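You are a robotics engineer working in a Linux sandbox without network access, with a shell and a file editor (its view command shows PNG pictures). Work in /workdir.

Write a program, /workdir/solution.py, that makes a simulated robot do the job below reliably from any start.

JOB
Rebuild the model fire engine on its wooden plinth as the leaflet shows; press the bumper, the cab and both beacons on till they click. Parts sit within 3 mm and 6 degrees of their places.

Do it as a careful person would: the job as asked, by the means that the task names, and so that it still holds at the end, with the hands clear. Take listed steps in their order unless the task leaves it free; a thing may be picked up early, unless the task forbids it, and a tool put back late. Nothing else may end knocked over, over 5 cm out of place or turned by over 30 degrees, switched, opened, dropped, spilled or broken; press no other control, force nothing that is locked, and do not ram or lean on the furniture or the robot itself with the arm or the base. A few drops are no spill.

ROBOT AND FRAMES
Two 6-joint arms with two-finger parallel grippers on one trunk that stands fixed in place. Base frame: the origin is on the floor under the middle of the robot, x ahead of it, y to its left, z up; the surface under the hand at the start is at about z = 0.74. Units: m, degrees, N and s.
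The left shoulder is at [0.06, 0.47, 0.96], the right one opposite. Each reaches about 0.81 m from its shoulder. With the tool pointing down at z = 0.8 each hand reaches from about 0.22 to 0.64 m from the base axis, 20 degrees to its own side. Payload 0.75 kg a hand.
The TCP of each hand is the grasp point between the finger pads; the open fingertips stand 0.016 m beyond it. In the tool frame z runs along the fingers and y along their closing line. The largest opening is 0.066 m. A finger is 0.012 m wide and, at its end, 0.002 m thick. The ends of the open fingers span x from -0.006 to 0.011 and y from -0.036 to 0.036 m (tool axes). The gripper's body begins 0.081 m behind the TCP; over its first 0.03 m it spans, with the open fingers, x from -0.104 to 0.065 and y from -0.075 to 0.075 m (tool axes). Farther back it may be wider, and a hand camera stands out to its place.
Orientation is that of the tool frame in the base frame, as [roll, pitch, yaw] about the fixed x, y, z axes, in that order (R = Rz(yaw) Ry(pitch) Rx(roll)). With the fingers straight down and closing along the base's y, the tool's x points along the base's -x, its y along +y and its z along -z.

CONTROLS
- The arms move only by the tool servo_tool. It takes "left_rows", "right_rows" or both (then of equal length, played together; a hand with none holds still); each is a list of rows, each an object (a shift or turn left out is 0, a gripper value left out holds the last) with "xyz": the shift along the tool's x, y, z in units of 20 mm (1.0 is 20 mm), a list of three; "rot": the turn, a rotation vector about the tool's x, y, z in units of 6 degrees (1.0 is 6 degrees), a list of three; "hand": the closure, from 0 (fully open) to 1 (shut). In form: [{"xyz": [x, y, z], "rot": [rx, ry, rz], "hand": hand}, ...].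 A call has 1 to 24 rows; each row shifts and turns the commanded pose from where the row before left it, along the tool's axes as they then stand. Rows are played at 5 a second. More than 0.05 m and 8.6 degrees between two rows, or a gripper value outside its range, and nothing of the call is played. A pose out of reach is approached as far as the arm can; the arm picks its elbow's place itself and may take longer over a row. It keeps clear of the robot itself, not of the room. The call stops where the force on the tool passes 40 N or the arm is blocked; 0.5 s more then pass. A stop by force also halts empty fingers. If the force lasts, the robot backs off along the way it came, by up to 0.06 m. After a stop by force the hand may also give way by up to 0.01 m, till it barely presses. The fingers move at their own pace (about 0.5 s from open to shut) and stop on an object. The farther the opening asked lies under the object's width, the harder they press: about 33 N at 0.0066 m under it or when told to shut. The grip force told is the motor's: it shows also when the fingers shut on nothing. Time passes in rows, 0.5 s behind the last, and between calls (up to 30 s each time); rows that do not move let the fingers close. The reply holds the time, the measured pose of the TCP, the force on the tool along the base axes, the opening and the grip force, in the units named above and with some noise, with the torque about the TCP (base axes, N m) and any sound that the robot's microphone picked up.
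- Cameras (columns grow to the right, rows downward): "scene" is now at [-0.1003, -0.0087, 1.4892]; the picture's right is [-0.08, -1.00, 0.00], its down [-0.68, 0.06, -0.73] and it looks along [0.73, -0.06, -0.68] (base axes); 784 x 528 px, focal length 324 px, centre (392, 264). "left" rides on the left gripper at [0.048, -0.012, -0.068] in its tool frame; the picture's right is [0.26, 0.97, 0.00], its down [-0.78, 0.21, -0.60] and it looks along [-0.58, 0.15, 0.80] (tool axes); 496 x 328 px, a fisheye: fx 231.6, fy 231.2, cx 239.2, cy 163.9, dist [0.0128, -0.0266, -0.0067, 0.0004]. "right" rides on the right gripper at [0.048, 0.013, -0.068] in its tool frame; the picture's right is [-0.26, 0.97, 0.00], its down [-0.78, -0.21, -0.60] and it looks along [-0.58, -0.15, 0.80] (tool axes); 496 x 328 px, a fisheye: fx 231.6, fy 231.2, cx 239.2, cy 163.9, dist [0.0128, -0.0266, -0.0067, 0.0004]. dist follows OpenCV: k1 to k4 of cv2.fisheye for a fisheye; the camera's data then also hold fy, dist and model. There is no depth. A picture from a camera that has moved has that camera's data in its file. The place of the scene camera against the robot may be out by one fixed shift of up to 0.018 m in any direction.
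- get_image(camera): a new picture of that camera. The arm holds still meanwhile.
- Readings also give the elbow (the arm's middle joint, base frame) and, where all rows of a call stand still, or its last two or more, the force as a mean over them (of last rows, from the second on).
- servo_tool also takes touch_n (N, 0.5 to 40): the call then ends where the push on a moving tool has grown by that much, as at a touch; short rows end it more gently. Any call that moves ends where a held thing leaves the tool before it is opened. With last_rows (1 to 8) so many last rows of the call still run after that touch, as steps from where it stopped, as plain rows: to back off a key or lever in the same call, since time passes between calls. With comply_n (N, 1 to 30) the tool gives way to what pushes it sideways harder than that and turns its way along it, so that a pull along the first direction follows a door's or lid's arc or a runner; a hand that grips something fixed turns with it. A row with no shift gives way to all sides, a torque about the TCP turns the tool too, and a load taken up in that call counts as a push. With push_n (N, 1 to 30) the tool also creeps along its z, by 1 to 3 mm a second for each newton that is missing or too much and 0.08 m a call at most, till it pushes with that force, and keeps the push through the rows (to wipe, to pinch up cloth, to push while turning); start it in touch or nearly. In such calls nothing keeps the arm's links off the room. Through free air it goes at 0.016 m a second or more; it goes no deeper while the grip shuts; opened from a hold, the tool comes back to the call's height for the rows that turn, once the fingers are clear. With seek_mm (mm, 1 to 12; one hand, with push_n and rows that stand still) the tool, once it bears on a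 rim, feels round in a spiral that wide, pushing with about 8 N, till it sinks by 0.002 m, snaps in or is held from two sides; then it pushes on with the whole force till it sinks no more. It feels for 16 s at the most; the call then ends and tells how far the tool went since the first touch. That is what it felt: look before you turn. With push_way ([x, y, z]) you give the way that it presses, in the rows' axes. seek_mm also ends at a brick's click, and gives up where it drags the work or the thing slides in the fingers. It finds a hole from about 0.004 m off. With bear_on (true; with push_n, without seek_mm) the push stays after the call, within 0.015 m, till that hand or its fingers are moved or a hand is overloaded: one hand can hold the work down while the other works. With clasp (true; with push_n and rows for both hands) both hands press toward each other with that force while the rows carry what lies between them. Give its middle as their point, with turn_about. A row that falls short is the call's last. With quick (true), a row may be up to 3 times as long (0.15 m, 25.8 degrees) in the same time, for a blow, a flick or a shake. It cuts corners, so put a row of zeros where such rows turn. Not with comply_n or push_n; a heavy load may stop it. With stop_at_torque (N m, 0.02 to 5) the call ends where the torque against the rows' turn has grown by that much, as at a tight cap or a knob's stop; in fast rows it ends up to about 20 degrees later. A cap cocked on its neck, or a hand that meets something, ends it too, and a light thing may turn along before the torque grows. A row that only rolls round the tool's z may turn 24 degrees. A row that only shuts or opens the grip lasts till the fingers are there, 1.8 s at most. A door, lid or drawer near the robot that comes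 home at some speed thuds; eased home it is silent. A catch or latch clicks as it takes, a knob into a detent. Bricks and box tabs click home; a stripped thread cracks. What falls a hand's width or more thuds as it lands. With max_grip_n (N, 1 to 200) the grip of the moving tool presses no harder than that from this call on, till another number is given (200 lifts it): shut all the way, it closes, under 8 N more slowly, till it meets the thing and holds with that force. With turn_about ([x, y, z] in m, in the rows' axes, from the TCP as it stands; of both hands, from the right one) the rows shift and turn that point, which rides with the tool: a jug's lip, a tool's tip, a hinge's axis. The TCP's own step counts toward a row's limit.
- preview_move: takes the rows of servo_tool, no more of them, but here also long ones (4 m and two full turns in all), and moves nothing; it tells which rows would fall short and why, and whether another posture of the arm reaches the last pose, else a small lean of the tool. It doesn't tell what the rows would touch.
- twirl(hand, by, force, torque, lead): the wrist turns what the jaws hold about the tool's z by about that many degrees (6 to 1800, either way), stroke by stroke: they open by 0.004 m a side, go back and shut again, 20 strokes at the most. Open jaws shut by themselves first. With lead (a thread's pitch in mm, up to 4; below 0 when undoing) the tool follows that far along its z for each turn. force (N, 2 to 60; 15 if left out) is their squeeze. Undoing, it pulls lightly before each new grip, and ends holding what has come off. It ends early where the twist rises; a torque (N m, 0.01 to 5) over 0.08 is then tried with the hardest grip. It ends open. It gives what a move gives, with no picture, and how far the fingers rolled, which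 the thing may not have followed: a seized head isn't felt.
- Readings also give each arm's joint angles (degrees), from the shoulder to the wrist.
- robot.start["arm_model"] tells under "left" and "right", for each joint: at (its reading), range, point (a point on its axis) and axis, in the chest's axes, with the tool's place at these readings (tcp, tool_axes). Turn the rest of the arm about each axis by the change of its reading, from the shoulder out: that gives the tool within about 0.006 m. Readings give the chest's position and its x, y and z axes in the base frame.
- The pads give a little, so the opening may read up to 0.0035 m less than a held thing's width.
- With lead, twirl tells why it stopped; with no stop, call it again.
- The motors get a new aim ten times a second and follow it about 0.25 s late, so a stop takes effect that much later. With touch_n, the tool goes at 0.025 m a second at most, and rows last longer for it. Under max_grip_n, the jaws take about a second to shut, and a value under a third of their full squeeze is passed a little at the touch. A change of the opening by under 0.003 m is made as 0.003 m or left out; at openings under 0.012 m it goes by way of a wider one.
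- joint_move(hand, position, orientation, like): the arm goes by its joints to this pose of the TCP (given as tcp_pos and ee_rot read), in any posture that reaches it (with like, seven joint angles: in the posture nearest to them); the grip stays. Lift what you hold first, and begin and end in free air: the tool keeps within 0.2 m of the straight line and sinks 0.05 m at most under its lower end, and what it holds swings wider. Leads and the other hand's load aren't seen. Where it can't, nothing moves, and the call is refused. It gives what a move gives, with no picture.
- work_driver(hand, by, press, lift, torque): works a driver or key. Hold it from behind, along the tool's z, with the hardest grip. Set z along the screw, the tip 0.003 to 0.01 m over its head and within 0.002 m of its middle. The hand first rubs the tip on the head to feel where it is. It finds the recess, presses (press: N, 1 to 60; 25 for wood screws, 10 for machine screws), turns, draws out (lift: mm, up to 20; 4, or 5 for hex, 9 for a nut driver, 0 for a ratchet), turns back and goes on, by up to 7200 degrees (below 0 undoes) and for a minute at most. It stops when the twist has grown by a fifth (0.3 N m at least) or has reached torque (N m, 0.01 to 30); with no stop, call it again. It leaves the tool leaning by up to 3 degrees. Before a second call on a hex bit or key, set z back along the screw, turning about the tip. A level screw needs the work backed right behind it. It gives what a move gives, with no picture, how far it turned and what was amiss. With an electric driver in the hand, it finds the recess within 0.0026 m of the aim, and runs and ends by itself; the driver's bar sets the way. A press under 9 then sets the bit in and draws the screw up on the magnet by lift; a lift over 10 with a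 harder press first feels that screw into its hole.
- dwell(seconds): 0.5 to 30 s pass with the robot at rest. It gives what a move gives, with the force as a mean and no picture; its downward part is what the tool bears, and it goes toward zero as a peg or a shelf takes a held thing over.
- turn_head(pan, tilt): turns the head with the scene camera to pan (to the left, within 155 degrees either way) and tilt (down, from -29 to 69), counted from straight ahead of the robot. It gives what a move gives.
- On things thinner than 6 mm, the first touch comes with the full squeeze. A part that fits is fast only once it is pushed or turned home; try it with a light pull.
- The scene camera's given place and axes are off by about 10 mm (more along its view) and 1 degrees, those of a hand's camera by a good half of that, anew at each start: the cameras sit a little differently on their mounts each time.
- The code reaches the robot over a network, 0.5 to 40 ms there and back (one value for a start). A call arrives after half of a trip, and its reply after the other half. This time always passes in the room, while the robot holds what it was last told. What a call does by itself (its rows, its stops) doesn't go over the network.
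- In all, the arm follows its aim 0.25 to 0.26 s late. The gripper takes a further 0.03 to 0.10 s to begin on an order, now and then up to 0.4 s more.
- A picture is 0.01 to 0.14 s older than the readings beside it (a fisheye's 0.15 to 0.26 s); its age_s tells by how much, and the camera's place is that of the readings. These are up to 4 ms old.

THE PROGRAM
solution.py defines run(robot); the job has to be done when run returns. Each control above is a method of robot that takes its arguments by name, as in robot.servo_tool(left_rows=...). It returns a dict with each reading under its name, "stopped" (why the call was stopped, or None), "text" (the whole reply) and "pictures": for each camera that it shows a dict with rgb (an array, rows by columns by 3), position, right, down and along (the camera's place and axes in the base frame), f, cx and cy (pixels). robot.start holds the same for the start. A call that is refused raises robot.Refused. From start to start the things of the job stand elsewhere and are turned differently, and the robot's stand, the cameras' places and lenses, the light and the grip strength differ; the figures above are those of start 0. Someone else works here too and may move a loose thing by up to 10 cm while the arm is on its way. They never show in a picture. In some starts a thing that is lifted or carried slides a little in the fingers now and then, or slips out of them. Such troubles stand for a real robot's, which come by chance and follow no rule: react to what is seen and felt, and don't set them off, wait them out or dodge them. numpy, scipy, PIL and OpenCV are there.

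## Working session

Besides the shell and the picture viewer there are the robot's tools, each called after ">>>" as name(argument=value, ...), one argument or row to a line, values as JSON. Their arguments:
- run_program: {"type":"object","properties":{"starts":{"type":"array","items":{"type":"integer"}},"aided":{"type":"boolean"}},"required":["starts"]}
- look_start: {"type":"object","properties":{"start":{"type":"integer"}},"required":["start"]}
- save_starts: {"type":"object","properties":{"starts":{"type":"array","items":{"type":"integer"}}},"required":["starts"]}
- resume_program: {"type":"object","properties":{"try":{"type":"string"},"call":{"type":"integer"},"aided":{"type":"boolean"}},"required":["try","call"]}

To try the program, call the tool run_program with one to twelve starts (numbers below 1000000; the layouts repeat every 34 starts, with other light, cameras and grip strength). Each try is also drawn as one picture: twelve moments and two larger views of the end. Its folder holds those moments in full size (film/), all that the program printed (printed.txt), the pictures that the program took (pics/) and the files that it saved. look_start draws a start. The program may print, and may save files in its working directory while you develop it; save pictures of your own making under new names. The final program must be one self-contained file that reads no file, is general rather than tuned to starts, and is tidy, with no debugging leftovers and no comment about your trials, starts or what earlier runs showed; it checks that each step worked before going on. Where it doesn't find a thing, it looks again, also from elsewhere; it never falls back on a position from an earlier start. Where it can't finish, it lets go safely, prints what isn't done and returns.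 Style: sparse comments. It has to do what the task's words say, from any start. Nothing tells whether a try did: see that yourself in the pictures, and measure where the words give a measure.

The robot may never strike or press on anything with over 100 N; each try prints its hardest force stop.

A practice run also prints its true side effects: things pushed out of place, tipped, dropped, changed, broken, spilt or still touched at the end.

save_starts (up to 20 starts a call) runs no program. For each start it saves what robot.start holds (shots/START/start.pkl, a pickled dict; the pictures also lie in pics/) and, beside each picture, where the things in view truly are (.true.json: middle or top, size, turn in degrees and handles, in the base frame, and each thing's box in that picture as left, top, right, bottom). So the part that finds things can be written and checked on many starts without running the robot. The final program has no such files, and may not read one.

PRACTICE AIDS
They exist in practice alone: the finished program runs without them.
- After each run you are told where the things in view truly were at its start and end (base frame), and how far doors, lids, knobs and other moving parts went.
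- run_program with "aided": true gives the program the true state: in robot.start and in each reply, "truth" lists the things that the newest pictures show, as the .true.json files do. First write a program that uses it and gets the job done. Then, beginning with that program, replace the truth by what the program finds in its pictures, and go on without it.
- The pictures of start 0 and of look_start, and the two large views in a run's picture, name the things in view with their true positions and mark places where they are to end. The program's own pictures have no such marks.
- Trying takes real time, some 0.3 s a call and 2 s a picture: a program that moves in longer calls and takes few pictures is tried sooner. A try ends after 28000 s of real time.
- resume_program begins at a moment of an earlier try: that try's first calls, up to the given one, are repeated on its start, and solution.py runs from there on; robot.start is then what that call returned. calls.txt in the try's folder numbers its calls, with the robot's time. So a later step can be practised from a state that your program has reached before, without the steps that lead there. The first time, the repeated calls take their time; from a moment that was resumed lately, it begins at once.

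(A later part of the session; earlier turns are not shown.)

```bash
cd /workdir && cat src/m_job.py
```

```text
# The job

# Where to try in turn when a part comes to stand on its pins' tips, in units of its play.
PECKS = np.array([(0, 0), (0, 0), (1, 0), (-1, 0), (0, 1), (0, -1), (1.3, 1.3), (-1.3, -1.3), (1.3, -1.3), (-1.3, 1.3),
                  (2.4, 0), (-2.4, 0), (0, 2.4), (0, -2.4)])


def squared(place, grasp, share=1.0):
    """Where a part at this place in the hand comes to lie when the jaws have closed on it and turned it square."""
    middle = apply(grasp, PAD)
    face = np.eye(3)[np.abs(grasp[:3, 1]).argmax()]
    axis = place[:3, :3] @ face * np.sign(face @ grasp[:3, 1])
    R = turn(share * unit(np.cross(axis, [0, 1, 0])) * np.arccos(min(axis[1], 1))) @ place[:3, :3]
    return pose(apply(place, middle) * [1, 0, 1], R) @ pose(-middle)


class Builder(Bench):
    def __init__(self, robot):
        super().__init__(robot)
        self.built, self.loose, self.lost = {}, [], []

    def look_round(self):
        self.get_bearings()
        pictures = self.survey()
        for chassis in self.find([CHASSIS], pictures):
            self.built["chassis"] = chassis
        if not self.built:
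            raise Trouble("the chassis can't be found")
        self.loose = self.find([kind for _, kind, *_ in STEPS], pictures)

    def build(self):
        tries, shunned = Counter(), {name: [] for name, *_ in STEPS}
        for _ in range(3):
            while step := next((step for step in STEPS if step[0] not in self.built), None):
                tries[step[0]] += 1
                if tries[step[0]] > 12:
                    raise Trouble("the %s won't go on" % step[0])
                try:
                    self.transfer(step, shunned[step[0]])
                except Trouble as trouble:
                    note("TROUBLE", step[0], trouble)
                    self.recover(step)
                    self.review([step[2]])
            if self.review([name for name, *_ in STEPS]):
                return
        raise Trouble("parts keep coming off")

    def review(self, names):
        """Inspects those of these parts that are only set on; any that has come off is loose again."""
        for name, kind, carrier, _ in STEPS:
            if name in names and name in self.built and not kind.press and kind is not INTERIOR:
                self.loose.append(self.built.pop(name))
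                if self.inspect(self.loose[-1]):
                    self.built[name] = self.loose.pop()
        return all(name in self.built for name in names)

    def seat(self, step):
        return self.built[step[2]].T @ pose(step[3])

    def lose(self, thing, near):
        self.loose.remove(thing)
        self.scene.things.remove(thing)
        self.lost.append((thing.kind, near))

    def transfer(self, step, shunned):
        """Takes the part to its seat, or to where it can be taken better."""
        kind = step[1]
        while self.lost:
            missing, near = self.lost.pop()
            self.loose += self.find([missing], [], near)
        if not any(thing.kind is kind for thing in self.loose):
            self.loose += self.find([kind], [])
        things = [thing for thing in self.loose if thing.kind is kind]
        seat = things and reachable_seat(self.arms, self.scene, things[0], self.seat(step))
        if not things or seat is None:
            raise Trouble("the %s is %s" % (step[0], "out of reach" if things else "nowhere to be seen"))
        plans = [(plan_transfer(self.arms, self.scene, thing, seat, shunned, direct=thing.lead > 0.1 or not ground(thing.centre)), thing)
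                 for thing in things]
        if not any(plan for plan, _ in plans):
            plans = [(plan_fetch(self.arms, self.scene, thing, shunned), thing) for thing in things]
        plan, thing = min(plans, key=lambda pair: pair[0].cost if pair[0] else np.inf)
        if plan is None:
            raise Trouble("no hand gets at the %s" % step[0])
        arm, thing.T = plan.arm, thing.T @ plan.spin
        note("PLAN", step[0], arm.side, "cost %.1f width %.1f opening %.1f" % (plan.cost, plan.width, plan.opening), thing.centre, "->", plan.goal is not None and plan.goal[:3, 3], plan.final, (thing.T @ plan.grasp)[:3, 2])
        shunned.append((arm, thing.T @ plan.grasp))
        self.park(but=arm)
        self.pick(thing, plan)
        shunned.pop()
        astray = offset(arm.load.place, inv(plan.grasp))
        note("   astray", fmt(astray), apply(arm.load.place @ plan.grasp, PAD) - PAD)
        if plan.goal is None or np.linalg.norm(astray[3:]) > 6 * DEG or np.linalg.norm(apply(arm.load.place @ plan.grasp, PAD) - PAD) > 3:
            plan = plan_transfer(self.arms, self.scene, thing, seat, holder=arm, direct=plan.final)
            if thing.T[2, 2] < 0.7 and (plan is None or plan.cost > 40) and (tipping := plan_tipping(arm, self.scene)):
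                note("   tipping", tipping.cost, tipping.goal[2, :3])
                plan, thing.lead = tipping, 0
            if plan is None:
                raise Trouble("there is no room to set the %s down" % step[0])
        if plan.final:
            self.insert(arm, step, plan.goal)
        else:
            self.set_down(arm, plan.goal)

    def recover(self, step):
        """Draws the hands up, and sets down what they still hold."""
        for arm, attempt in itertools.product(self.arms, range(4)):
            if arm.load and (arm.width < 1.2 or attempt == 3):
                self.lose(arm.load.thing, arm.tool[:3, 3])
                arm.load = None
            if arm.parked or attempt and not arm.load and arm.width > OPEN - 4:
                continue
            with contextlib.suppress(Trouble):
                if arm.room(arm.tool) < 15:
                    arm.glide([backed(arm.tool, 35)], pace=12)
                if not arm.load:
                    arm.grip(OPEN)
                    continue
                self.in_hand(arm, arm.look())
                plan = attempt < 2 and plan_transfer(self.arms, self.scene, arm.load.thing, self.seat(step), holder=arm, direct=False)
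                self.set_down(arm, plan.goal if plan else arm.load.origin)

    def locate(self, thing, pic, shift=2.0, angle=3.0, reaches=(3, 2)):
        """Refits a loose part with a new picture; the older ones count only if they agree."""
        alone = self.scene.fit(thing, [pic], rest_prior(thing, shift, angle), reaches=reaches)[0]
        moved = np.abs(apply(alone, thing.shape.corners) - apply(thing.T, thing.shape.corners)).max() > 2 and not thing.kind.round
        thing.pictures = [pic] if moved else thing.pictures[-3:] + [pic]
        return self.scene.refit(thing, thing.pictures, rest_prior(thing, shift, angle), reaches)

    def pick(self, thing, plan):
        arm = plan.arm

        def hold(dz=0.0):
            return backed(thing.T @ plan.grasp, dz)

        tips = apply(hold(), [(x, y * plan.opening / 2, 16) for x in (-1.1, 8.9) for y in (-1, 1)])
        clear = max(apply(thing.T, thing.shape.corners)[:, 2].max() - tips[:, 2].min(), 4) + 3
        if arm.width < OPEN - 4:
            arm.grip(OPEN)
        arm.travel(hold(clear + 28))
        pic = arm.appraise(arm.look())
        self.locate(thing, pic, 3, 4, (6, 4, 3, 2))
        likeness = self.scene.likeness(thing, pic)
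        note("   likeness %.2f" % likeness)
        if likeness < 0.6:
            self.lose(thing, thing.centre)
            raise Trouble("the %s isn't where it was" % thing.kind.name)
        if arm.strain(hold()) == np.inf or self.scene.hand_gap(hold(), plan.opening, [thing]) < -0.5:
            raise Trouble("the %s lies otherwise than thought" % thing.kind.name)
        arm.grip(plan.opening)
        arm.glide([hold(clear + 6)])
        arm.settle(hold(clear + 2), within=1.0)
        self.locate(thing, arm.look())
        for dz in np.arange(clear - 2, 1, -4):
            arm.step(hold(dz))
            if np.linalg.norm(arm.miss(hold(dz))[:2]) > 1.5:
                arm.settle(hold(dz), within=1.0, tries=3)
        arm.settle(hold(), within=0.8)
        if arm.miss(hold())[2] > 3.5:
            raise Trouble("the fingers don't get down round the %s" % thing.kind.name)
        arm.relax()
        if np.linalg.norm(arm.miss(hold())) > 1.8:
            arm.settle(hold(), within=0.8)
        closing = arm.tool
        arm.grip(0, max_grip_n=25)
        note("   gripped", arm.width, arm.reply[arm.side + "_grasp_force"])
        if arm.width < 1.2 or abs(arm.width - plan.width) > 3 + 0.5 * plan.width * (plan.goal is None):
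            arm.grip(plan.opening)
            self.lose(thing, thing.centre)
            raise Trouble("the grip on the %s missed" % thing.kind.name)
        arm.lower(closing, PAD, 1)
        pic = arm.look()
        place = inv(arm.tool) @ thing.T
        place[1, 3] -= apply(place @ plan.grasp, PAD)[1]
        fits = []
        for share in (0, 0.33, 0.67, 1) if plan.goal is None else [0 if thing.kind.round else 1]:
            thing.T = arm.tool @ squared(place, plan.grasp, share)
            doubt = (1.5, 4) if plan.goal is None else (np.array([0.7, 0.7, 0.2]), np.array([0.5, 0.5, 1]))
            fits.append((self.scene.refit(thing, [pic], spread(*doubt), (4, 3, 2)), thing.T))
        share, thing.T = max(fits, key=lambda fit: fit[0])
        arm.load, thing.pictures = Load(thing, inv(arm.tool) @ thing.T, arm.width, pic.seen_from(arm.mount)), []
        note("   held", pic.n, fmt(offset(arm.load.place, place)), "%.2f" % share)
        arm.glide([raised(arm.tool, 25)], pace=12)
        if plan.goal is None:
            self.in_hand(arm, arm.look())

    def in_hand(self, arm, pic):
        arm.load.follow(pic.seen_from(arm.mount), -arm.tool[2, :3])
        arm.load.thing.T = arm.tool @ arm.load.place

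    def set_down(self, arm, goal):
        load = arm.load
        arm.travel(raised(goal, 18) @ inv(load.place))
        self.in_hand(arm, arm.look())
        for dz in (9, 5, 2.5):
            arm.settle(raised(goal, dz) @ inv(load.place), within=2, tries=3)
        for dz in (1, 0, -1, -2):
            arm.step(raised(goal, dz) @ inv(load.place), learn=False)
            if apply(arm.tool @ load.place, load.thing.shape.corners)[:, 2].min() < 0.4:
                break
        load.thing.T = resting(load.thing.shape, arm.tool @ load.place)
        self.release(arm)
        pic = arm.appraise(arm.look())
        self.locate(load.thing, pic, reaches=(5, 3, 2))
        note("   set down, likeness %.2f" % self.scene.likeness(load.thing, pic))
        if load.thing.doubtful or self.scene.likeness(load.thing, pic) < 1.1:
            self.lose(load.thing, load.thing.centre)

    def release(self, arm):
        """Opens as far as there is room, and draws back."""
        arm.relax()
        tool, thing = arm.tool, arm.load.thing
        margin = next((m for m in (16, 11, 7) if self.scene.hand_gap(tool, min(arm.width + m, OPEN), [thing], 3) > 1.5), 4)
        arm.load = None
        arm.grip(min(arm.width + margin, OPEN))
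        for dz in np.arange(3, apply(thing.T, thing.shape.corners)[:, 2].max() - tool[2, 3] + 22, 4):
            arm.step(backed(tool, dz))
        arm.glide([backed(arm.tool, 30)], pace=12)
        arm.grip(OPEN)

    def watch(self, step, arm):
        """Refits the held part, the chassis and this step's carrier with a new picture."""
        pic, chassis, carrier = arm.look(), self.built["chassis"], self.built[step[2]]
        if arm.load:
            self.in_hand(arm, pic)
            pic = pic.seen_from(pic.T, pic.free & ~grown(pic.covered(arm.load.thing.shape.solids, arm.load.thing.T), 3))
        chassis.pictures = chassis.pictures[-1:] + [pic]
        T, _, share = self.scene.fit(chassis, chassis.pictures, rest_prior(chassis, 1.0, 0.4), reaches=(4, 3, 2), most=700)
        note("   watch chassis", fmt(offset(T, chassis.T)), "%.2f" % share)
        shift = T @ inv(chassis.T)
        for thing in self.built.values():
            thing.T = T if thing is chassis else shift @ thing.T
        if carrier is not chassis:
            T, _, share = self.scene.fit(carrier, [pic], spread(np.array([0.5, 0.5, 0.1]), np.array([0.1, 0.1, 0.4])), reaches=(3, 2), most=500)
            note("   watch carrier", fmt(offset(T, carrier.T)), "%.2f" % share)
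            carrier.T = T

    def insert(self, arm, step, goal):
        """Sets the held part on its pins, lets go, and presses it home if it clicks."""
        thing, twist = arm.load.thing, inv(self.seat(step)) @ goal
        arm.sounds, self.built["chassis"].pictures = "", []
        arm.travel(raised(goal, thing.kind.lead_in + 18) @ inv(arm.load.place))
        self.watch(step, arm)
        with self.steadying(self.built[step[2]], arm):
            self.peck(arm, step, twist)
            thing.T = self.seat(step) @ max(thing.kind.spins, key=lambda spin: np.trace(spin.T @ twist))
            self.release(arm)
        if not self.inspect(thing):
            raise Trouble("the %s doesn't sit" % step[0])
        if thing.kind.press and not arm.sounds.endswith("snap"):
            self.press_home(thing)
        self.loose.remove(thing)
        self.built[step[0]] = thing

    def peck(self, arm, step, twist):
        """Lowers the held part gently, here and there if need be, till it slides onto its pins."""
        load, kind = arm.load, step[1]
        level, low_enough = kind.lead_in - 2, 2.0 if self.built[step[2]].kind.tail else 0.5

        def aim(dz, aside=(0, 0)):
            return nudge(self.seat(step) @ twist, np.array([*aside, dz, 0, 0, 0])) @ inv(load.place)

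        def height():
            return arm.miss(aim(0), load.place[:3, 3])[2]

        for aside in PECKS * kind.play:
            if arm.strain(aim(0)) == np.inf or self.scene.hand_gap(aim(0), load.width, [load.thing]) < -1.5:
                raise Trouble("the %s sits badly in the hand" % step[0])
            arm.settle(aim(level + 2, aside), load.place[:3, 3], within=0.8, tries=6)
            self.watch(step, arm)
            arm.settle(aim(level, aside), load.place[:3, 3], within=0.45)
            for dz in np.arange(level - 1.5, -3, -1.5):
                arm.step(aim(dz, aside), load.place[:3, 3], learn=dz > 1 and height() < dz + 3)
                note("   down %.1f" % dz, arm.miss(aim(0), load.place[:3, 3]), offset(arm.tool, aim(0))[3:] / DEG, arm.reply[arm.side + "_force"])
                if height() < low_enough or height() > dz + 5.2 and dz < level - 5:
                    break
            if height() < min(kind.entry, 7.3) - 2.2:
                return
            level = max(height(), kind.entry) + 2
            arm.relax()
        raise Trouble("the %s doesn't find its pins" % step[0])

    @contextlib.contextmanager
    def steadying(self, carrier, busy):
        """Rests the other hand's fingertips on the tail of a part that would tip under the busy hand's push."""
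        arm, found = next(arm for arm in self.arms if arm is not busy), None
        if carrier.kind.tail and arm.outward * (apply(carrier.T, carrier.kind.tail) - busy.tool[:3, 3])[1] > 0:
            tools, tips = touches(apply(carrier.T, carrier.kind.tail))
            apart = np.linalg.norm((tools - busy.tool)[:, :3] @ [0, 0, -130, 1], axis=1)
            with self.scene.sharing(busy.hand):
                found = cheapest(touch_strains(arm, tools) + (np.maximum(320 - apart, 0) / 25) ** 2, lambda i: (
                    0 if self.scene.hand_gap(tools[i], 0, [carrier]) > 6 else np.inf, 0), 400)
        if found is None:
            yield
            return
        touch, tip = tools[found[0]], tips[found[0]]
        note("   STEADY", touch[:3, 2], "%.1f" % found[1], apart[found[0]])
        try:
            with self.scene.sharing(busy.hand):
                self.approach(arm, touch, tip)
            arm.lower(raised(touch, 1), tip, 0)
            arm.relax()
            note("   steady at", arm.miss(touch, tip))
            with self.scene.sharing(arm.hand):
                yield
        finally:
            with self.scene.sharing(busy.hand):
                if not arm.parked:
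                    arm.glide([raised(arm.tool, 25)], pace=12)
                self.park(but=busy)
                arm.grip(OPEN)

    def approach(self, arm, touch, tip):
        """Brings the closed fingertips to just over where they are to touch."""
        arm.grip(0)
        arm.travel(raised(touch, 16))
        arm.look()
        for dz in (8, 4):
            arm.settle(raised(touch, dz), tip, within=0.6)

    def inspect(self, thing):
        """Whether a part, seen from the side, is down on its seat and the right way round."""
        pic = self.view(thing.centre, max(110, thing.shape.radius + 30), 48, across=thing.length)
        if pic is None:
            return True
        seat, fits = thing.T, []
        for T in [raised(seat, 0.8), raised(seat, 7.3)] + [seat @ mistake for mistake in thing.kind.mistakes]:
            thing.T = T
            T, _, share = self.scene.fit(thing, [pic], spread(np.array([0.4, 0.4, 0.9]), 1), reaches=(3, 2))
            fits.append((share + red_match(thing.shape, T, [pic]) + self.scene.favours(pic, thing, T, fits[0][1] if fits else T), T))
        merit, thing.T = max(fits, key=lambda fit: fit[0])
        note("   SITS", thing.kind.name, pic.n, fmt(offset(fits[0][1], seat)), [round(fit[0] - fits[0][0], 2) for fit in fits[1:]], "there %.2f" % self.scene.favours(pic, thing, thing.T))
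        if self.scene.favours(pic, thing, thing.T) < -0.05:
            self.lose(thing, thing.centre)
            return False
        if merit > fits[0][0] + 0.4:
            return False
        thing.T = seat
        return True

    def press_home(self, thing):
        """Presses on the part with closed fingertips till it clicks."""
        tools, tips = touches(apply(thing.T, thing.kind.press))
        costs, arm = min(((touch_strains(arm, tools), arm) for arm in self.arms), key=lambda option: option[0].min() + option[1].parked)
        self.park(but=arm)
        arm.sounds = ""
        for _ in range(8):
            found = cheapest(costs, lambda i: (0.3 * max(4 - self.scene.hand_gap(tools[i], 0, [thing], 4), 0) ** 2, 0), 400)
            if found is None or arm.sounds.endswith("snap"):
                break
            touch, tip = tools[found[0]], tips[found[0]]
            note("   PRESS", thing.kind.name, touch[:3, 2], touch[:3, 0], "%.1f" % found[1])
            costs += np.abs(tools - touch)[:, :3, :3].max((1, 2)) < 0.6
            self.approach(arm, touch, tip)
            for dz in (2, 0, -1):
                arm.step(raised(touch, dz), tip, learn=False)
            arm.press(tip, lambda: arm.sounds.endswith("snap") or arm.miss(touch, tip)[2] < -3)
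            arm.glide([raised(touch, 25)], pace=12)
        if not arm.sounds.endswith("snap"):
            print("No click was heard from the %s." % thing.kind.name)
        arm.grip(OPEN)


def run(robot):
    builder = Builder(robot)
    try:
        builder.look_round()
        builder.build()
    except Trouble as trouble:
        print("Stopped: %s. Not done: %s." % (trouble, ", ".join(name for name, *_ in STEPS if name not in builder.built)))
    with contextlib.suppress(Trouble):
        builder.park()
```

```bash
cd /workdir && cat src/i_plan.py
```

```text
# Choosing hands, grasps and places to regrip

DETOUR = 5.0


class Plan:
    """One transfer: the part is taken at 'spin' of its pose and set down at 'goal', its seat or a spot on the mat."""

    def __init__(self, cost, arm, grasp, width, opening, spin=np.eye(4), goal=None, final=False):
        self.cost, self.arm, self.grasp, self.width, self.opening = cost, arm, grasp, width, opening
        self.spin, self.goal, self.final = spin, goal, final


def backed(tool, by):
    """The tool drawn up and off what lies between its fingers."""
    return pose(tool[:3, 3] + by * unit(UP - tool[2, 1] * tool[:3, 1]), tool[:3, :3])


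def hold_strains(arm, tools):
    steep = (tools[..., 2, 2] < -0.5) & (np.abs(tools[..., 2, 1]) < 0.5)
    strains = np.full(steep.shape, np.inf)
    if steep.any():
        tools = tools[steep]
        glance = np.arccos(0.58 * tools[:, 2, 0] - 0.81 * tools[:, 2, 2]) / DEG
        strains[steep] = ((arm.strain(tools) + arm.strain(tools + pose(UP * 35) - np.eye(4))) / 2
                          + (np.maximum(glance - 50, 0) / 20) ** 2)
    return strains


def crowding(scene, thing, T, grasp, opening, least):
    """A cost for how near the hand comes to other things on its way down to this grasp."""
    tool, gap = T @ grasp, np.inf
    for dz in (0, 10, 24, 50):
        hand = backed(tool, dz)
        gap = min(gap, scene.hand_gap(hand, opening, [thing], 5) - min(dz / 10, 2))
        if gap < least or dz < 20 and min(gap_between(BODY, hand, thing.shape, T, 8) - 4, *(
                gap_between(FINGER, F, thing.shape, T, 8) for F in finger_poses(hand, opening))) < min(least, 0.8):
            return np.inf
    return 0.3 * max(3 - gap, 0) ** 2


def best_opening(scene, thing, T, grasp, width, margin=None):
    """The cost of the room that the hand has at this grasp, and how wide to open. Setting down needs only a margin."""
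    found = (np.inf, OPEN)
    if scene.gap(BODY, T @ grasp, [thing], 5) < 4 + min(margin or 0, 0):
        return found
    for penalty, opening, least in [(0, width + 5, margin)] if margin else [
            (0, max(width + 16, 32), 1.2), (0.7, width + 8, 1.0), (2, width + 5, 0.4)]:
        if penalty < found[0] and opening < OPEN + 8:
            opening = min(opening, OPEN)
            found = min(found, (penalty + crowding(scene, thing, T, grasp, opening, least), opening))
    return found


def cheapest(costs, check, effort):
    """The index with the least cost once check(index) has added its (cost, opening), that cost and that opening."""
    costs, openings = costs.copy(), {}
    while len(openings) < effort and costs.min() < np.inf:
        index = np.unravel_index(costs.argmin(), costs.shape)
        if index in openings:
            return index, costs[index], openings[index]
        extra, openings[index] = check(*index)
        costs[index] += extra
    return None


def free_spots(scene, thing, count):
    """Places on the mat with room around them, well apart."""
    spots = np.array([(x, y, 5) for x in range(-120, 121, 20) for y in range(-380, 381, 20)], float)
    room = (BOARD + 25 - np.abs(spots[:, :2])).min(1)
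    for other in scene.things[1:]:
        if other is not thing:
            room = np.minimum(room, other.shape.distance(apply(inv(other.T), spots), 80))
    chosen = []
    for k in range(count):
        chosen.append(spots[(room - k % 2 * 0.4 * np.abs(spots[:, 1] - scene.midline)).argmax()])
        room = np.where(np.linalg.norm(spots - chosen[-1], axis=1) < 200 / count ** 0.5, -1e3, room)
    return chosen


def waypoints(scene, thing, count):
    """Poses in which a part may be set down on the mat to be taken anew."""
    kind, shape, poses = thing.kind, thing.shape, []
    for spot, R in itertools.product(free_spots(scene, thing, count), kind.rests):
        if R[2, 2] > 0.9 or thing.T[2, 2] < 0.7 and R[2, 2] > -0.7:
            for yaw in np.arange(0, 360 / (len(kind.spins) if R[2, 2] > 0.9 else 1), 20) * DEG:
                T = pose([*spot[:2], np.abs(R[2]) @ shape.size / 2], rz(yaw) @ R) @ pose(-shape.middle)
                if (np.abs(apply(T, shape.corners)[:, :2]) < BOARD).all():
                    poses.append(T)
    return poses


def reachable_seat(arms, scene, thing, seat):
    """The seat, tipped toward the robot if no hand can hold the part there upright."""
    kind = thing.kind
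    for tip in (0, 4, 8, 12):
        T = nudge(seat, np.array([0, 0, 0.2 * tip, 0, -tip * DEG, 0]))
        costs = np.array([hold_strains(arm, (T @ kind.spins)[:, None] @ kind.grasps) for arm in arms])
        if cheapest(costs, lambda a, s, g: best_opening(scene, thing, T @ kind.spins[s], kind.grasps[g], kind.widths[g], 0.2), 300):
            return T
    return None


def unwanted(arms, grasps, T, shunned):
    """A cost for grasps that are like those that have failed on this part."""
    costs = np.zeros((len(arms), len(grasps)))
    for arm, tool in shunned:
        costs[arms.index(arm)] += 3.0 * (np.abs(T @ grasps - tool)[:, :3, :3].max((1, 2)) < 0.3)
    return costs


def plan_fetch(arms, scene, thing, shunned=()):
    """A slanted hold on a part that no hand can take squarely, or None."""
    grasps, widths, costs = thing.kind.slanted(thing.T[2, :3])
    costs = costs + unwanted(arms, grasps, thing.T, shunned) + [hold_strains(arm, thing.T @ grasps) for arm in arms]
    found = cheapest(costs, lambda a, g: best_opening(scene, thing, thing.T, grasps[g], widths[g]), 12000)
    if found:
        (a, g), cost, opening = found
        return Plan(cost, arms[a], grasps[g], widths[g], opening)


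def plan_tipping(arm, scene):
    """Where to lean a part that is held wrong side up, so that it falls on a gripped face when let go; or None."""
    load, shape, poses, costs = arm.load, arm.load.thing.shape, [], []
    level = resting(shape, load.origin)[:3, :3]
    face = np.eye(3)[np.abs(load.place[1, :3]).argmax()]
    brink = np.arctan2(load.width, np.abs(level[2]) @ shape.size) / DEG
    for spot, side, lean, yaw in itertools.product(free_spots(scene, load.thing, 12), [-1] if face[2] else [-1, 1],
                                                   (40, 46, 52, 56, 60), np.arange(0, 360, 20) * DEG):
        R = rz(yaw) @ turn(np.cross(UP, level @ face * side) * lean * DEG) @ level
        T = pose([*spot[:2], 0], R) @ pose(-shape.middle)
        corners = apply(T, shape.corners)
        if lean > brink + 4 and (np.abs(corners[:, :2]) < BOARD - 10).all():
            poses.append(raised(T, -corners[:, 2].min()))
            costs.append(max(brink + 16 - lean, 0) / 2)

    def check(i):
        free = (scene.hand_gap(poses[i] @ inv(load.place), load.width + 5, [load.thing]) > -2
                and scene.gap(shape, raised(poses[i], 1), [load.thing, scene.board], 8) > 7)
        return 0 if free else np.inf, OPEN

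    found = poses and cheapest(arm.strain(np.array(poses) @ inv(load.place), 0.3) + costs, check, 1500)
    return Plan(found[1], arm, inv(load.place), load.width, OPEN, goal=poses[found[0][0]]) if found else None


def touches(spot):
    """Tool poses from all round whose closed fingertips touch this spot, and the point of the tool that does."""
    ways = [rz(toward) @ ry(np.pi - lean) @ rz(spin) for toward in np.arange(-80, 81, 20) * DEG
            for lean in np.arange(0, 50, 6) * DEG for spin in np.arange(0, 360, 15) * DEG]
    tips = np.array([(3.9 - np.clip(50 * R[2, 0], -5, 5), -np.clip(50 * R[2, 1], -1.5, 1.5), 16) for R in ways])
    return np.array([pose(spot, R) @ pose(-tip) for R, tip in zip(ways, tips)]), tips


def touch_strains(arm, tools):
    return arm.strain(tools, 2) + arm.strain(tools + pose(UP * 25) - np.eye(4), 2)


def plan_transfer(arms, scene, thing, seat, shunned=(), holder=None, direct=True, spots=6):
    """The first transfer of the easiest way to bring a part to its seat, or None.

    Every hold starts with its strain as its cost, and is checked for room only when the best way uses it.
    """
    kind, stops = thing.kind, [thing.T, seat] + waypoints(scene, thing, spots)
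    grasps, widths, ranks, openings = kind.grasps, kind.widths, kind.ranks, {}
    if thing.T[2, 2] < 0.7:
        grasps, widths, ranks = np.r_[grasps, grasps @ pose((0, 0, -3.5))], np.r_[widths, widths], np.r_[ranks, ranks + 2]
    if holder:
        grasps, widths, ranks = np.r_[grasps, [inv(holder.load.place)]], np.r_[widths, holder.load.width], np.r_[ranks, 0]
    costs = np.array([[hold_strains(arm, (T @ kind.spins)[:, None] @ grasps) for arm in arms] for T in stops])
    costs[1] += 0.5 * costs[1] + 0.5 * ranks
    costs[0] += 0.3 * ranks + np.stack([unwanted(arms, grasps, thing.T @ spin, shunned) for spin in kind.spins], 1)
    costs[2:] *= 0.6
    if holder:
        hold = (0, arms.index(holder), 0, len(grasps) - 1)
        costs[0], costs[hold], openings[hold] = np.inf, 0, OPEN
    lying = np.array([40 if T[2, 2] < 0.7 else 80 if holder else np.inf for T in stops[2:]])
    best = costs.min(2)
    while len(openings) < 900:
        first, second = ((best[end] + best[1:]).reshape(len(stops) - 1, -1) for end in (0, 1))
        total = first.min(1) + np.r_[0 if direct else np.inf, np.minimum(second[1:].min(1), lying) + DETOUR]
        k = int(total.argmin())
        if total[k] == np.inf:
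            break
        (a, g), (b, h) = (divmod(int(leg[k].argmin()), len(grasps)) for leg in (first, second))
        holds = [(0, a, g), (k + 1, a, g)] + [(1, b, h), (k + 1, b, h)] * bool(k and second[k].min() < np.inf)
        holds = [(stop, i, int(costs[stop, i, :, j].argmin()), j) for stop, i, j in holds]
        unchecked = sorted(hold for hold in holds if hold not in openings)
        if not unchecked:
            return Plan(total[k], arms[a], grasps[g], widths[g], openings[holds[0]],
                        kind.spins[holds[0][2]], stops[k + 1] @ kind.spins[holds[1][2]], k == 0)
        stop, _, spin, g = hold = unchecked[0]
        T = stops[stop] @ kind.spins[spin]
        if stop > 1 and scene.gap(thing.shape, T, [thing, scene.board], 8) < 7:
            costs[stop] = np.inf
        else:
            margins = (-3, -0.5) if holder and g == len(grasps) - 1 else (None, 0.2)
            extra, openings[hold] = best_opening(scene, thing, T, grasps[g], widths[g], margins[stop == 1])
            costs[hold] += extra
        best[stop] = costs[stop].min(1)
    return plan_transfer(arms, scene, thing, seat, shunned, holder, direct, 24) if spots < 24 and best[0].min() < np.inf else None
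```

```bash
cd /workdir && cat src/h_arm.py; cat ck.py p6.py
```

```text
# Moving an arm

OPEN = 66.0
LOWEST, HIGHEST = np.array([[-100, -95, 29, -160, 18, -165], [100, 68, 170, 160, 120, 165]]) * DEG
BIG = np.array([False, True, True, False, False, False])
STIFFNESS = 7 / DEG  # of the big joints, in N m


class Trouble(Exception):
    """Something didn't go as planned."""


def sag(q):
    return (np.array([0, 1.3 * gravity_load(q)[1], 0.65, 0, 0, 0])) * DEG


def stiction(q):
    return np.array([0.17, 0.2 + 0.65 * abs(gravity_load(q)[1]), 0.3, 0.2, 0.2, 0.2]) * DEG


class Arm:
    """One arm. Its poses are the gripper's true ones in the world frame."""

    def __init__(self, robot, side, world_from_base, scene):
        self.robot, self.side, self.scene = robot, side, scene
        self.outward = 1 if side == "left" else -1
        self.shoulder = np.array([60, 470 * self.outward, 960.0])
        self.home = inverse(self.shoulder, pose((290, 480 * self.outward, 990), ry(np.pi)))[0]
        self.sounds = ""
        self.read(robot.start)
        self.mount = inv(self.reading) @ Picture(robot.start["pictures"][side]).told
        self.cal = Calibration(self.shoulder, self.mount, world_from_base)
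        self.trim, self.told = np.zeros(6), None
        self.load, self.finger_margin, self.parked, self.mats = None, None, False, []

    def read(self, reply):
        turned = Rotation.from_euler("xyz", reply[self.side + "_ee_rot"], degrees=True).as_matrix()
        self.reading = pose(1000 * np.array(reply[self.side + "_tcp_pos"]), turned)
        self.q = inverse(self.shoulder, self.reading)[0]
        self.width = 1000 * reply[self.side + "_gripper_width"]
        self.reply = reply
        self.sounds += reply.get("heard") or ""

    @property
    def tool(self):
        return self.tool_at(self.q)

    def tool_at(self, q):
        return self.cal.camera(q) @ inv(self.mount)

    @property
    def hand(self):
        """The gripper as things that are in the other arm's way."""
        return [Thing(BODY, self.tool)] + [Thing(FINGER, T) for T in finger_poses(self.tool, self.width)]

    def levers(self, q, point):
        """How a point of the tool moves with each joint."""
        return np.array([apply(self.tool_at(q + d), point) - apply(self.tool_at(q), point) for d in np.eye(6) * 1e-4]).T * 1e4

    def joints(self, tool):
        return self.cal.joints(tool @ self.mount)

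    def strain(self, tools, upright=1.0):
        """How awkward these tool poses are; infinite where out of reach."""
        q, span = self.cal.true_joints(tools @ self.mount)
        q = q - self.cal.x[:6]
        lean = np.arccos(np.clip(-tools[..., 2, 2], -1, 1))
        cost = (upright * (lean / (30 * DEG)) ** 2 + (np.maximum(span - 540, 0) / 35) ** 2 + 0.3 * (q[..., 5] / np.pi) ** 2
                + (np.maximum(np.maximum(LOWEST - q, q - HIGHEST) / (15 * DEG) + 1, 0) ** 2).sum(-1))
        return np.where(((q > LOWEST) & (q < HIGHEST)).all(-1), cost, np.inf)

    def jump(self, q):
        """Goes by the joints to these readings; this also makes the commanded pose known."""
        self.told = forward(self.shoulder, q - sag(q))
        angles = Rotation.from_matrix(self.told[:3, :3]).as_euler("xyz", degrees=True)
        try:
            self.read(self.robot.joint_move(hand=self.side, position=(self.told[:3, 3] / 1000).tolist(), orientation=angles.tolist()))
        except self.robot.Refused:
            self.told = forward(self.shoulder, self.q - sag(self.q))

    def play(self, commands, **options):
        """Commands these joint angles in turn. False if the robot stopped short."""
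        rows = []
        for q in commands:
            goal = forward(self.shoulder, np.clip(q, LOWEST - 7 * DEG, HIGHEST + 4 * DEG))
            whole = offset(goal, self.told)
            count = int(max(np.linalg.norm(whole[:3]) / 48, np.linalg.norm(whole[3:]) / (8.3 * DEG))) + 1
            for _ in range(count):
                step = whole.reshape(2, 3) @ self.told[:3, :3] / count
                rows.append({"xyz": (step[0] / 20).tolist(), "rot": (step[1] / (6 * DEG)).tolist()})
                self.told = nudge(self.told, whole / count)
        return all(self.send(rows[i:i + 24], **options) for i in range(0, len(rows), 24))

    def send(self, rows, **options):
        self.read(self.robot.servo_tool(**{self.side + "_rows": rows}, **options))
        if self.reply["stopped"]:
            self.told = self.reading
            if self.load:
                self.read(self.robot.servo_tool(**{self.side + "_rows": [{"hand": 1}]}) | {"stopped": self.reply["stopped"]})
        if self.load and self.width < 1.2:
            raise Trouble("the %s slipped out" % self.load.thing.kind.name)
        return not self.reply["stopped"]

    def grip(self, opening, **options):
        return self.send([{"hand": 1 - opening / OPEN}, {}], **options)

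    def glide(self, corners, pace=35.0, rest=1):
        """Runs through these poses on straight legs, easing into each."""
        commands, start, q0 = [], self.tool, self.q
        for corner in corners:
            q1 = self.joints(corner)
            count = int(1.3 * max(np.linalg.norm((corner - start)[:3, 3]) / pace, np.abs(q1 - q0).max() / (8 * DEG))) + 1
            for u in np.arange(1, count + 1) / count:
                q = self.joints(self.between(start, corner, 0.5 * u + 0.25 * (1 - np.cos(np.pi * u))))
                commands.append(q - sag(q) + self.trim + np.clip((q1 - q0) / DEG, -1, 1) * stiction(q))
            start, q0 = corner, q1
        going = self.play(commands + commands[-1:] * rest)
        lag = self.q - sag(self.q) - inverse(self.shoulder, self.told)[0]
        if going and (np.abs(lag) > stiction(self.q) + 1.2 * DEG).any() and self.room(self.tool) > 8:
            self.trim[:] = 0
            self.jump(self.q)
        return going

    def between(self, a, b, u):
        q = self.joints(a) * (1 - u) + self.joints(b) * u
        return pose(a[:3, 3] * (1 - u) + b[:3, 3] * u, self.tool_at(q)[:3, :3])

    def room(self, tool):
        skip = [self.load.thing] if self.load else []
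        gap = self.scene.hand_gap(tool, self.width, skip, 20)
        return min(gap, self.scene.gap(self.load.thing.shape, tool @ self.load.place, skip, 20)) if self.load else gap

    def clear(self, a, b, margin):
        count = int(max(np.linalg.norm((b - a)[:3, 3]) / 15, np.abs(self.joints(b) - self.joints(a)).max() / (7 * DEG))) + 2
        return all(self.room(self.between(a, b, u)) > margin for u in np.linspace(0, 1, count))

    def route(self, start, goal):
        """Up, across at the lowest height that is free, and down."""
        least = 90 if np.linalg.norm((goal - start)[:2, 3]) > 60 and not self.load else 0
        for margin, height in itertools.product((16, 7), max(start[2, 3], goal[2, 3], least) + np.arange(0, 180, 20)):
            a, b = raised(start, height - start[2, 3]), raised(goal, height - goal[2, 3])
            if self.clear(a, b, margin) and all(self.clear(low, high, min(self.room(low) - 2, 4)) for low, high in ((start, a), (goal, b))):
                return [a, b, goal]
        return None

    def travel(self, goal):
        start = self.tool
        corners = self.route(start, goal)
        if corners is None:
            hub = pose((-60, 250 * self.outward, 200), ry(np.pi))
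            legs = self.route(start, hub), self.route(hub, goal)
            if None in legs:
                raise Trouble("no free way for the %s hand" % self.side)
            corners = legs[0] + legs[1]
        corners = [c for c, last in zip(corners, [start] + corners) if np.abs(c - last).max() > 1e-3] or [goal]
        self.parked = False
        if not self.glide(corners):
            raise Trouble("the %s arm was stopped on its way" % self.side)

    def step(self, goal, point=PAD, learn=True):
        """One small move toward the goal against the joints' friction. The big joints make up for the wrist."""
        q = self.joints(goal)
        moves = np.abs(q - self.q) > np.array([0, 0, 0, 0.3, 0.3, 0.25]) * DEG
        q = np.where(moves, q, self.q)
        J = self.levers(q, point)[:, :3]
        q[:3] += np.linalg.solve(J, apply(goal, point) - apply(self.tool_at(q), point))
        moves[:3] = np.abs(q - self.q)[:3] * np.linalg.norm(J, axis=0) > 0.25
        going = self.play([q - sag(q) + self.trim + moves * np.sign(q - self.q) * stiction(q)])
        if learn:
            self.trim = np.clip(self.trim + moves * np.clip(0.6 * (q - self.q), -0.3 * DEG, 0.3 * DEG), -DEG, DEG)
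        return going

    def relax(self):
        return self.play([self.q - sag(self.q) + self.trim])

    def miss(self, goal, point=PAD):
        return apply(self.tool, point) - apply(goal, point)

    def settle(self, goal, point=PAD, within=0.6, tries=10):
        for _ in range(tries):
            miss = self.miss(goal, point)
            if np.hypot(*miss[:2]) < within and abs(miss[2]) < 1.5 * within and np.linalg.norm(offset(self.tool, goal)[3:]) < 0.7 * DEG:
                return True
            self.step(goal, point)
        return False

    def lower(self, goal, point, within):
        """Leans down a little till the point is at the goal's height."""
        for dz in (0, -1, -2, -3):
            if self.miss(goal, point)[2] > within:
                self.step(raised(goal, dz), point, learn=False)

    def press(self, point, enough):
        """Bears straight down on what the point touches, harder and harder and with a little rocking, till enough() holds."""
        start, hold = self.q, np.zeros(6)
        rocking = np.array([(0, 0, 0, a, b, 0) for a, b in ((1, 0), (0, 1), (-1, 0), (0, -1), (0, 0))]) * 0.6 * DEG
        for force, sway in ((6, 0), (10, 0), (14, 0), (18, 0), (18, 1), (22, 0), (26, 0), (26, 1), (30, 0)):
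            torques = -force * self.levers(self.q, point)[2] / 1000
            lead = torques / STIFFNESS + np.sign(torques) * stiction(self.q)
            going = self.play(np.where(BIG, self.q + lead, start + hold) - sag(self.q) + (rocking if sway else np.zeros((2, 6))))
            hold += np.clip(start - self.q, -DEG, DEG)
            note("   press", force, sway, (self.q - start) / DEG, apply(self.tool, point), self.reply[self.side + "_force"], self.sounds)
            if enough() or not going:
                break
        self.relax()

    def vantage(self, target, distance, wish):
        """The cost and pose of the best free view of the target. wish(headings, tilts) rates the ways to look."""
        ways = np.array(list(itertools.product(np.arange(0, 360, 10) * DEG, np.arange(0, 56, 7) * DEG, (1, 1.2, 1.45))))
        tools = np.array([pose(target, rz(heading) @ ry(np.pi - tilt)) @ pose((0, 0, -distance * farther), ry(36 * DEG))
                          for heading, tilt, farther in ways]) @ pose(-self.mount[:3, 3])
        costs = wish(ways[:, 0], ways[:, 1]) + 6 * (ways[:, 2] - 1) + self.strain(tools, 0.1)

        def check(i):
            free = self.room(tools[i]) > 14 and not self.scene.blocks(apply(tools[i], self.mount[:3, 3]), target)
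            return 0 if free else np.inf, tools[i]

        return (cheapest(costs, check, 400) or (None, np.inf, None))[1:]

    def look(self):
        self.read(self.robot.dwell(seconds=0.5))
        pic = Picture(self.robot.get_image(camera=self.side)["pictures"][self.side])
        sight = sight_grid(pic, self.cal.camera(self.q), self.cal.doubt(self.q))
        if sight:
            self.cal.learn(self.q, *sight)
        pic.T, pic.sure, pic.sightings, pic.opening = self.cal.camera(self.q), bool(sight), self.cal.sightings, self.width
        if self.finger_margin:
            self.mask_fingers(pic)
        return pic

    def appraise(self, *pictures):
        """Works out what in these pictures isn't the bare table, by the mat's colour in this camera."""
        for pic in pictures:
            mat = grown(pic.green, -3) & pic.free
            if mat.sum() > 3000:
                self.mats.append(np.median(tints(pic)[mat], 0))
        for pic in pictures:
            pic.mat = np.median(self.mats, 0)
            pic.evidence = paint_evidence(pic)
        return pictures[-1]

    def mask_fingers(self, pic):
        for T in finger_poses(pic.T @ inv(self.mount), pic.opening):
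            pic.free = (pic.free & ~grown(pic.covered(FINGER.solids[:1], T), self.finger_margin)
                        & ~grown(pic.covered(FINGER.solids[1:], T), 2 * self.finger_margin))

    def fit_fingers(self, pictures):
        """Finds how the camera sits against the fingers."""
        guess = inv(nudge(self.cal.mount, self.cal.x[12:18]))
        views = []
        for pic in pictures:
            tips = pic.seen_from(np.eye(4))
            for place in finger_poses(np.eye(4), pic.opening):
                cut = [(BLACK, block(BLACK, 25, (-10, 25), (-22, 30))[1])]
                views.append((tips.seen_from(np.eye(4), pic.frame & tips.covered(cut, guess @ place)), place, []))
        tool, _, share = fit_shape(FINGERTIP, guess, views, spread(2.5, 2.5), (14, 10, 7, 5, 3, 2, 2))
        self.mount, self.finger_margin = inv(tool), 3
        return share
from dev import *
_note=note
exec(open('/workdir/src/x_log.py').read().split('LOG=[]')[0])
src=open('/workdir/src/x_log.py').read(); ALLKINDS=KINDS
exec(src[src.index('def restore'):src.index('_transfer=Builder.transfer')])
class Rb:
    Refused=Exception
def builder(d,call=None):
    start,cs=pickle.load(open('/workdir/runs/%s/ckpt.pkl'%d.replace('_','_start'),'rb'))
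    if call is None: return {k:c['tag'] for k,c in cs.items()}
    r=Rb(); r.start=start; b=Builder(r); restore(b,cs[call]); return b
from p2 import *
s=int(sys.argv[1]); W,P,sc,arms,parts=setup(s); sc.midline=W[1,3]; seats={'chassis':P['chassis']}
for n,k,c,at in STEPS:
    seats[n]=seats[c]@pose(at)
    if n not in parts: parts[n]=Thing(k.shape,seats[n],k); sc.things.append(parts[n]); continue
    t=parts[n]; res=[]; t0=time.time()
    for R in k.rests[1:]:
        spot=free_spots(sc,t,1)[0]; t.T=resting(k.shape,pose(spot,rz(.7)@R)); txt='z%s:'%np.rint(R[2]).astype(int).tolist()
        for i in range(4):
            p=plan_transfer(arms,sc,t,seats[n])
            if p is None: txt+=' NONE'; break
            txt+=' %.0f(%.0f>%.0f)'%(p.cost,*(np.arccos(-(T@p.grasp)[2,2])/DEG for T in (t.T@p.spin,p.goal))); same=abs(t.T[2,2]-p.goal[2,2])<.1 and i; t.T=p.goal
            if p.final or same and p.cost>40: txt+=' STUCK'*(not p.final); break
        res.append(txt)
    t.T=seats[n]; print(n,'%.0fs'%(time.time()-t0),'; '.join(res),flush=True)
```

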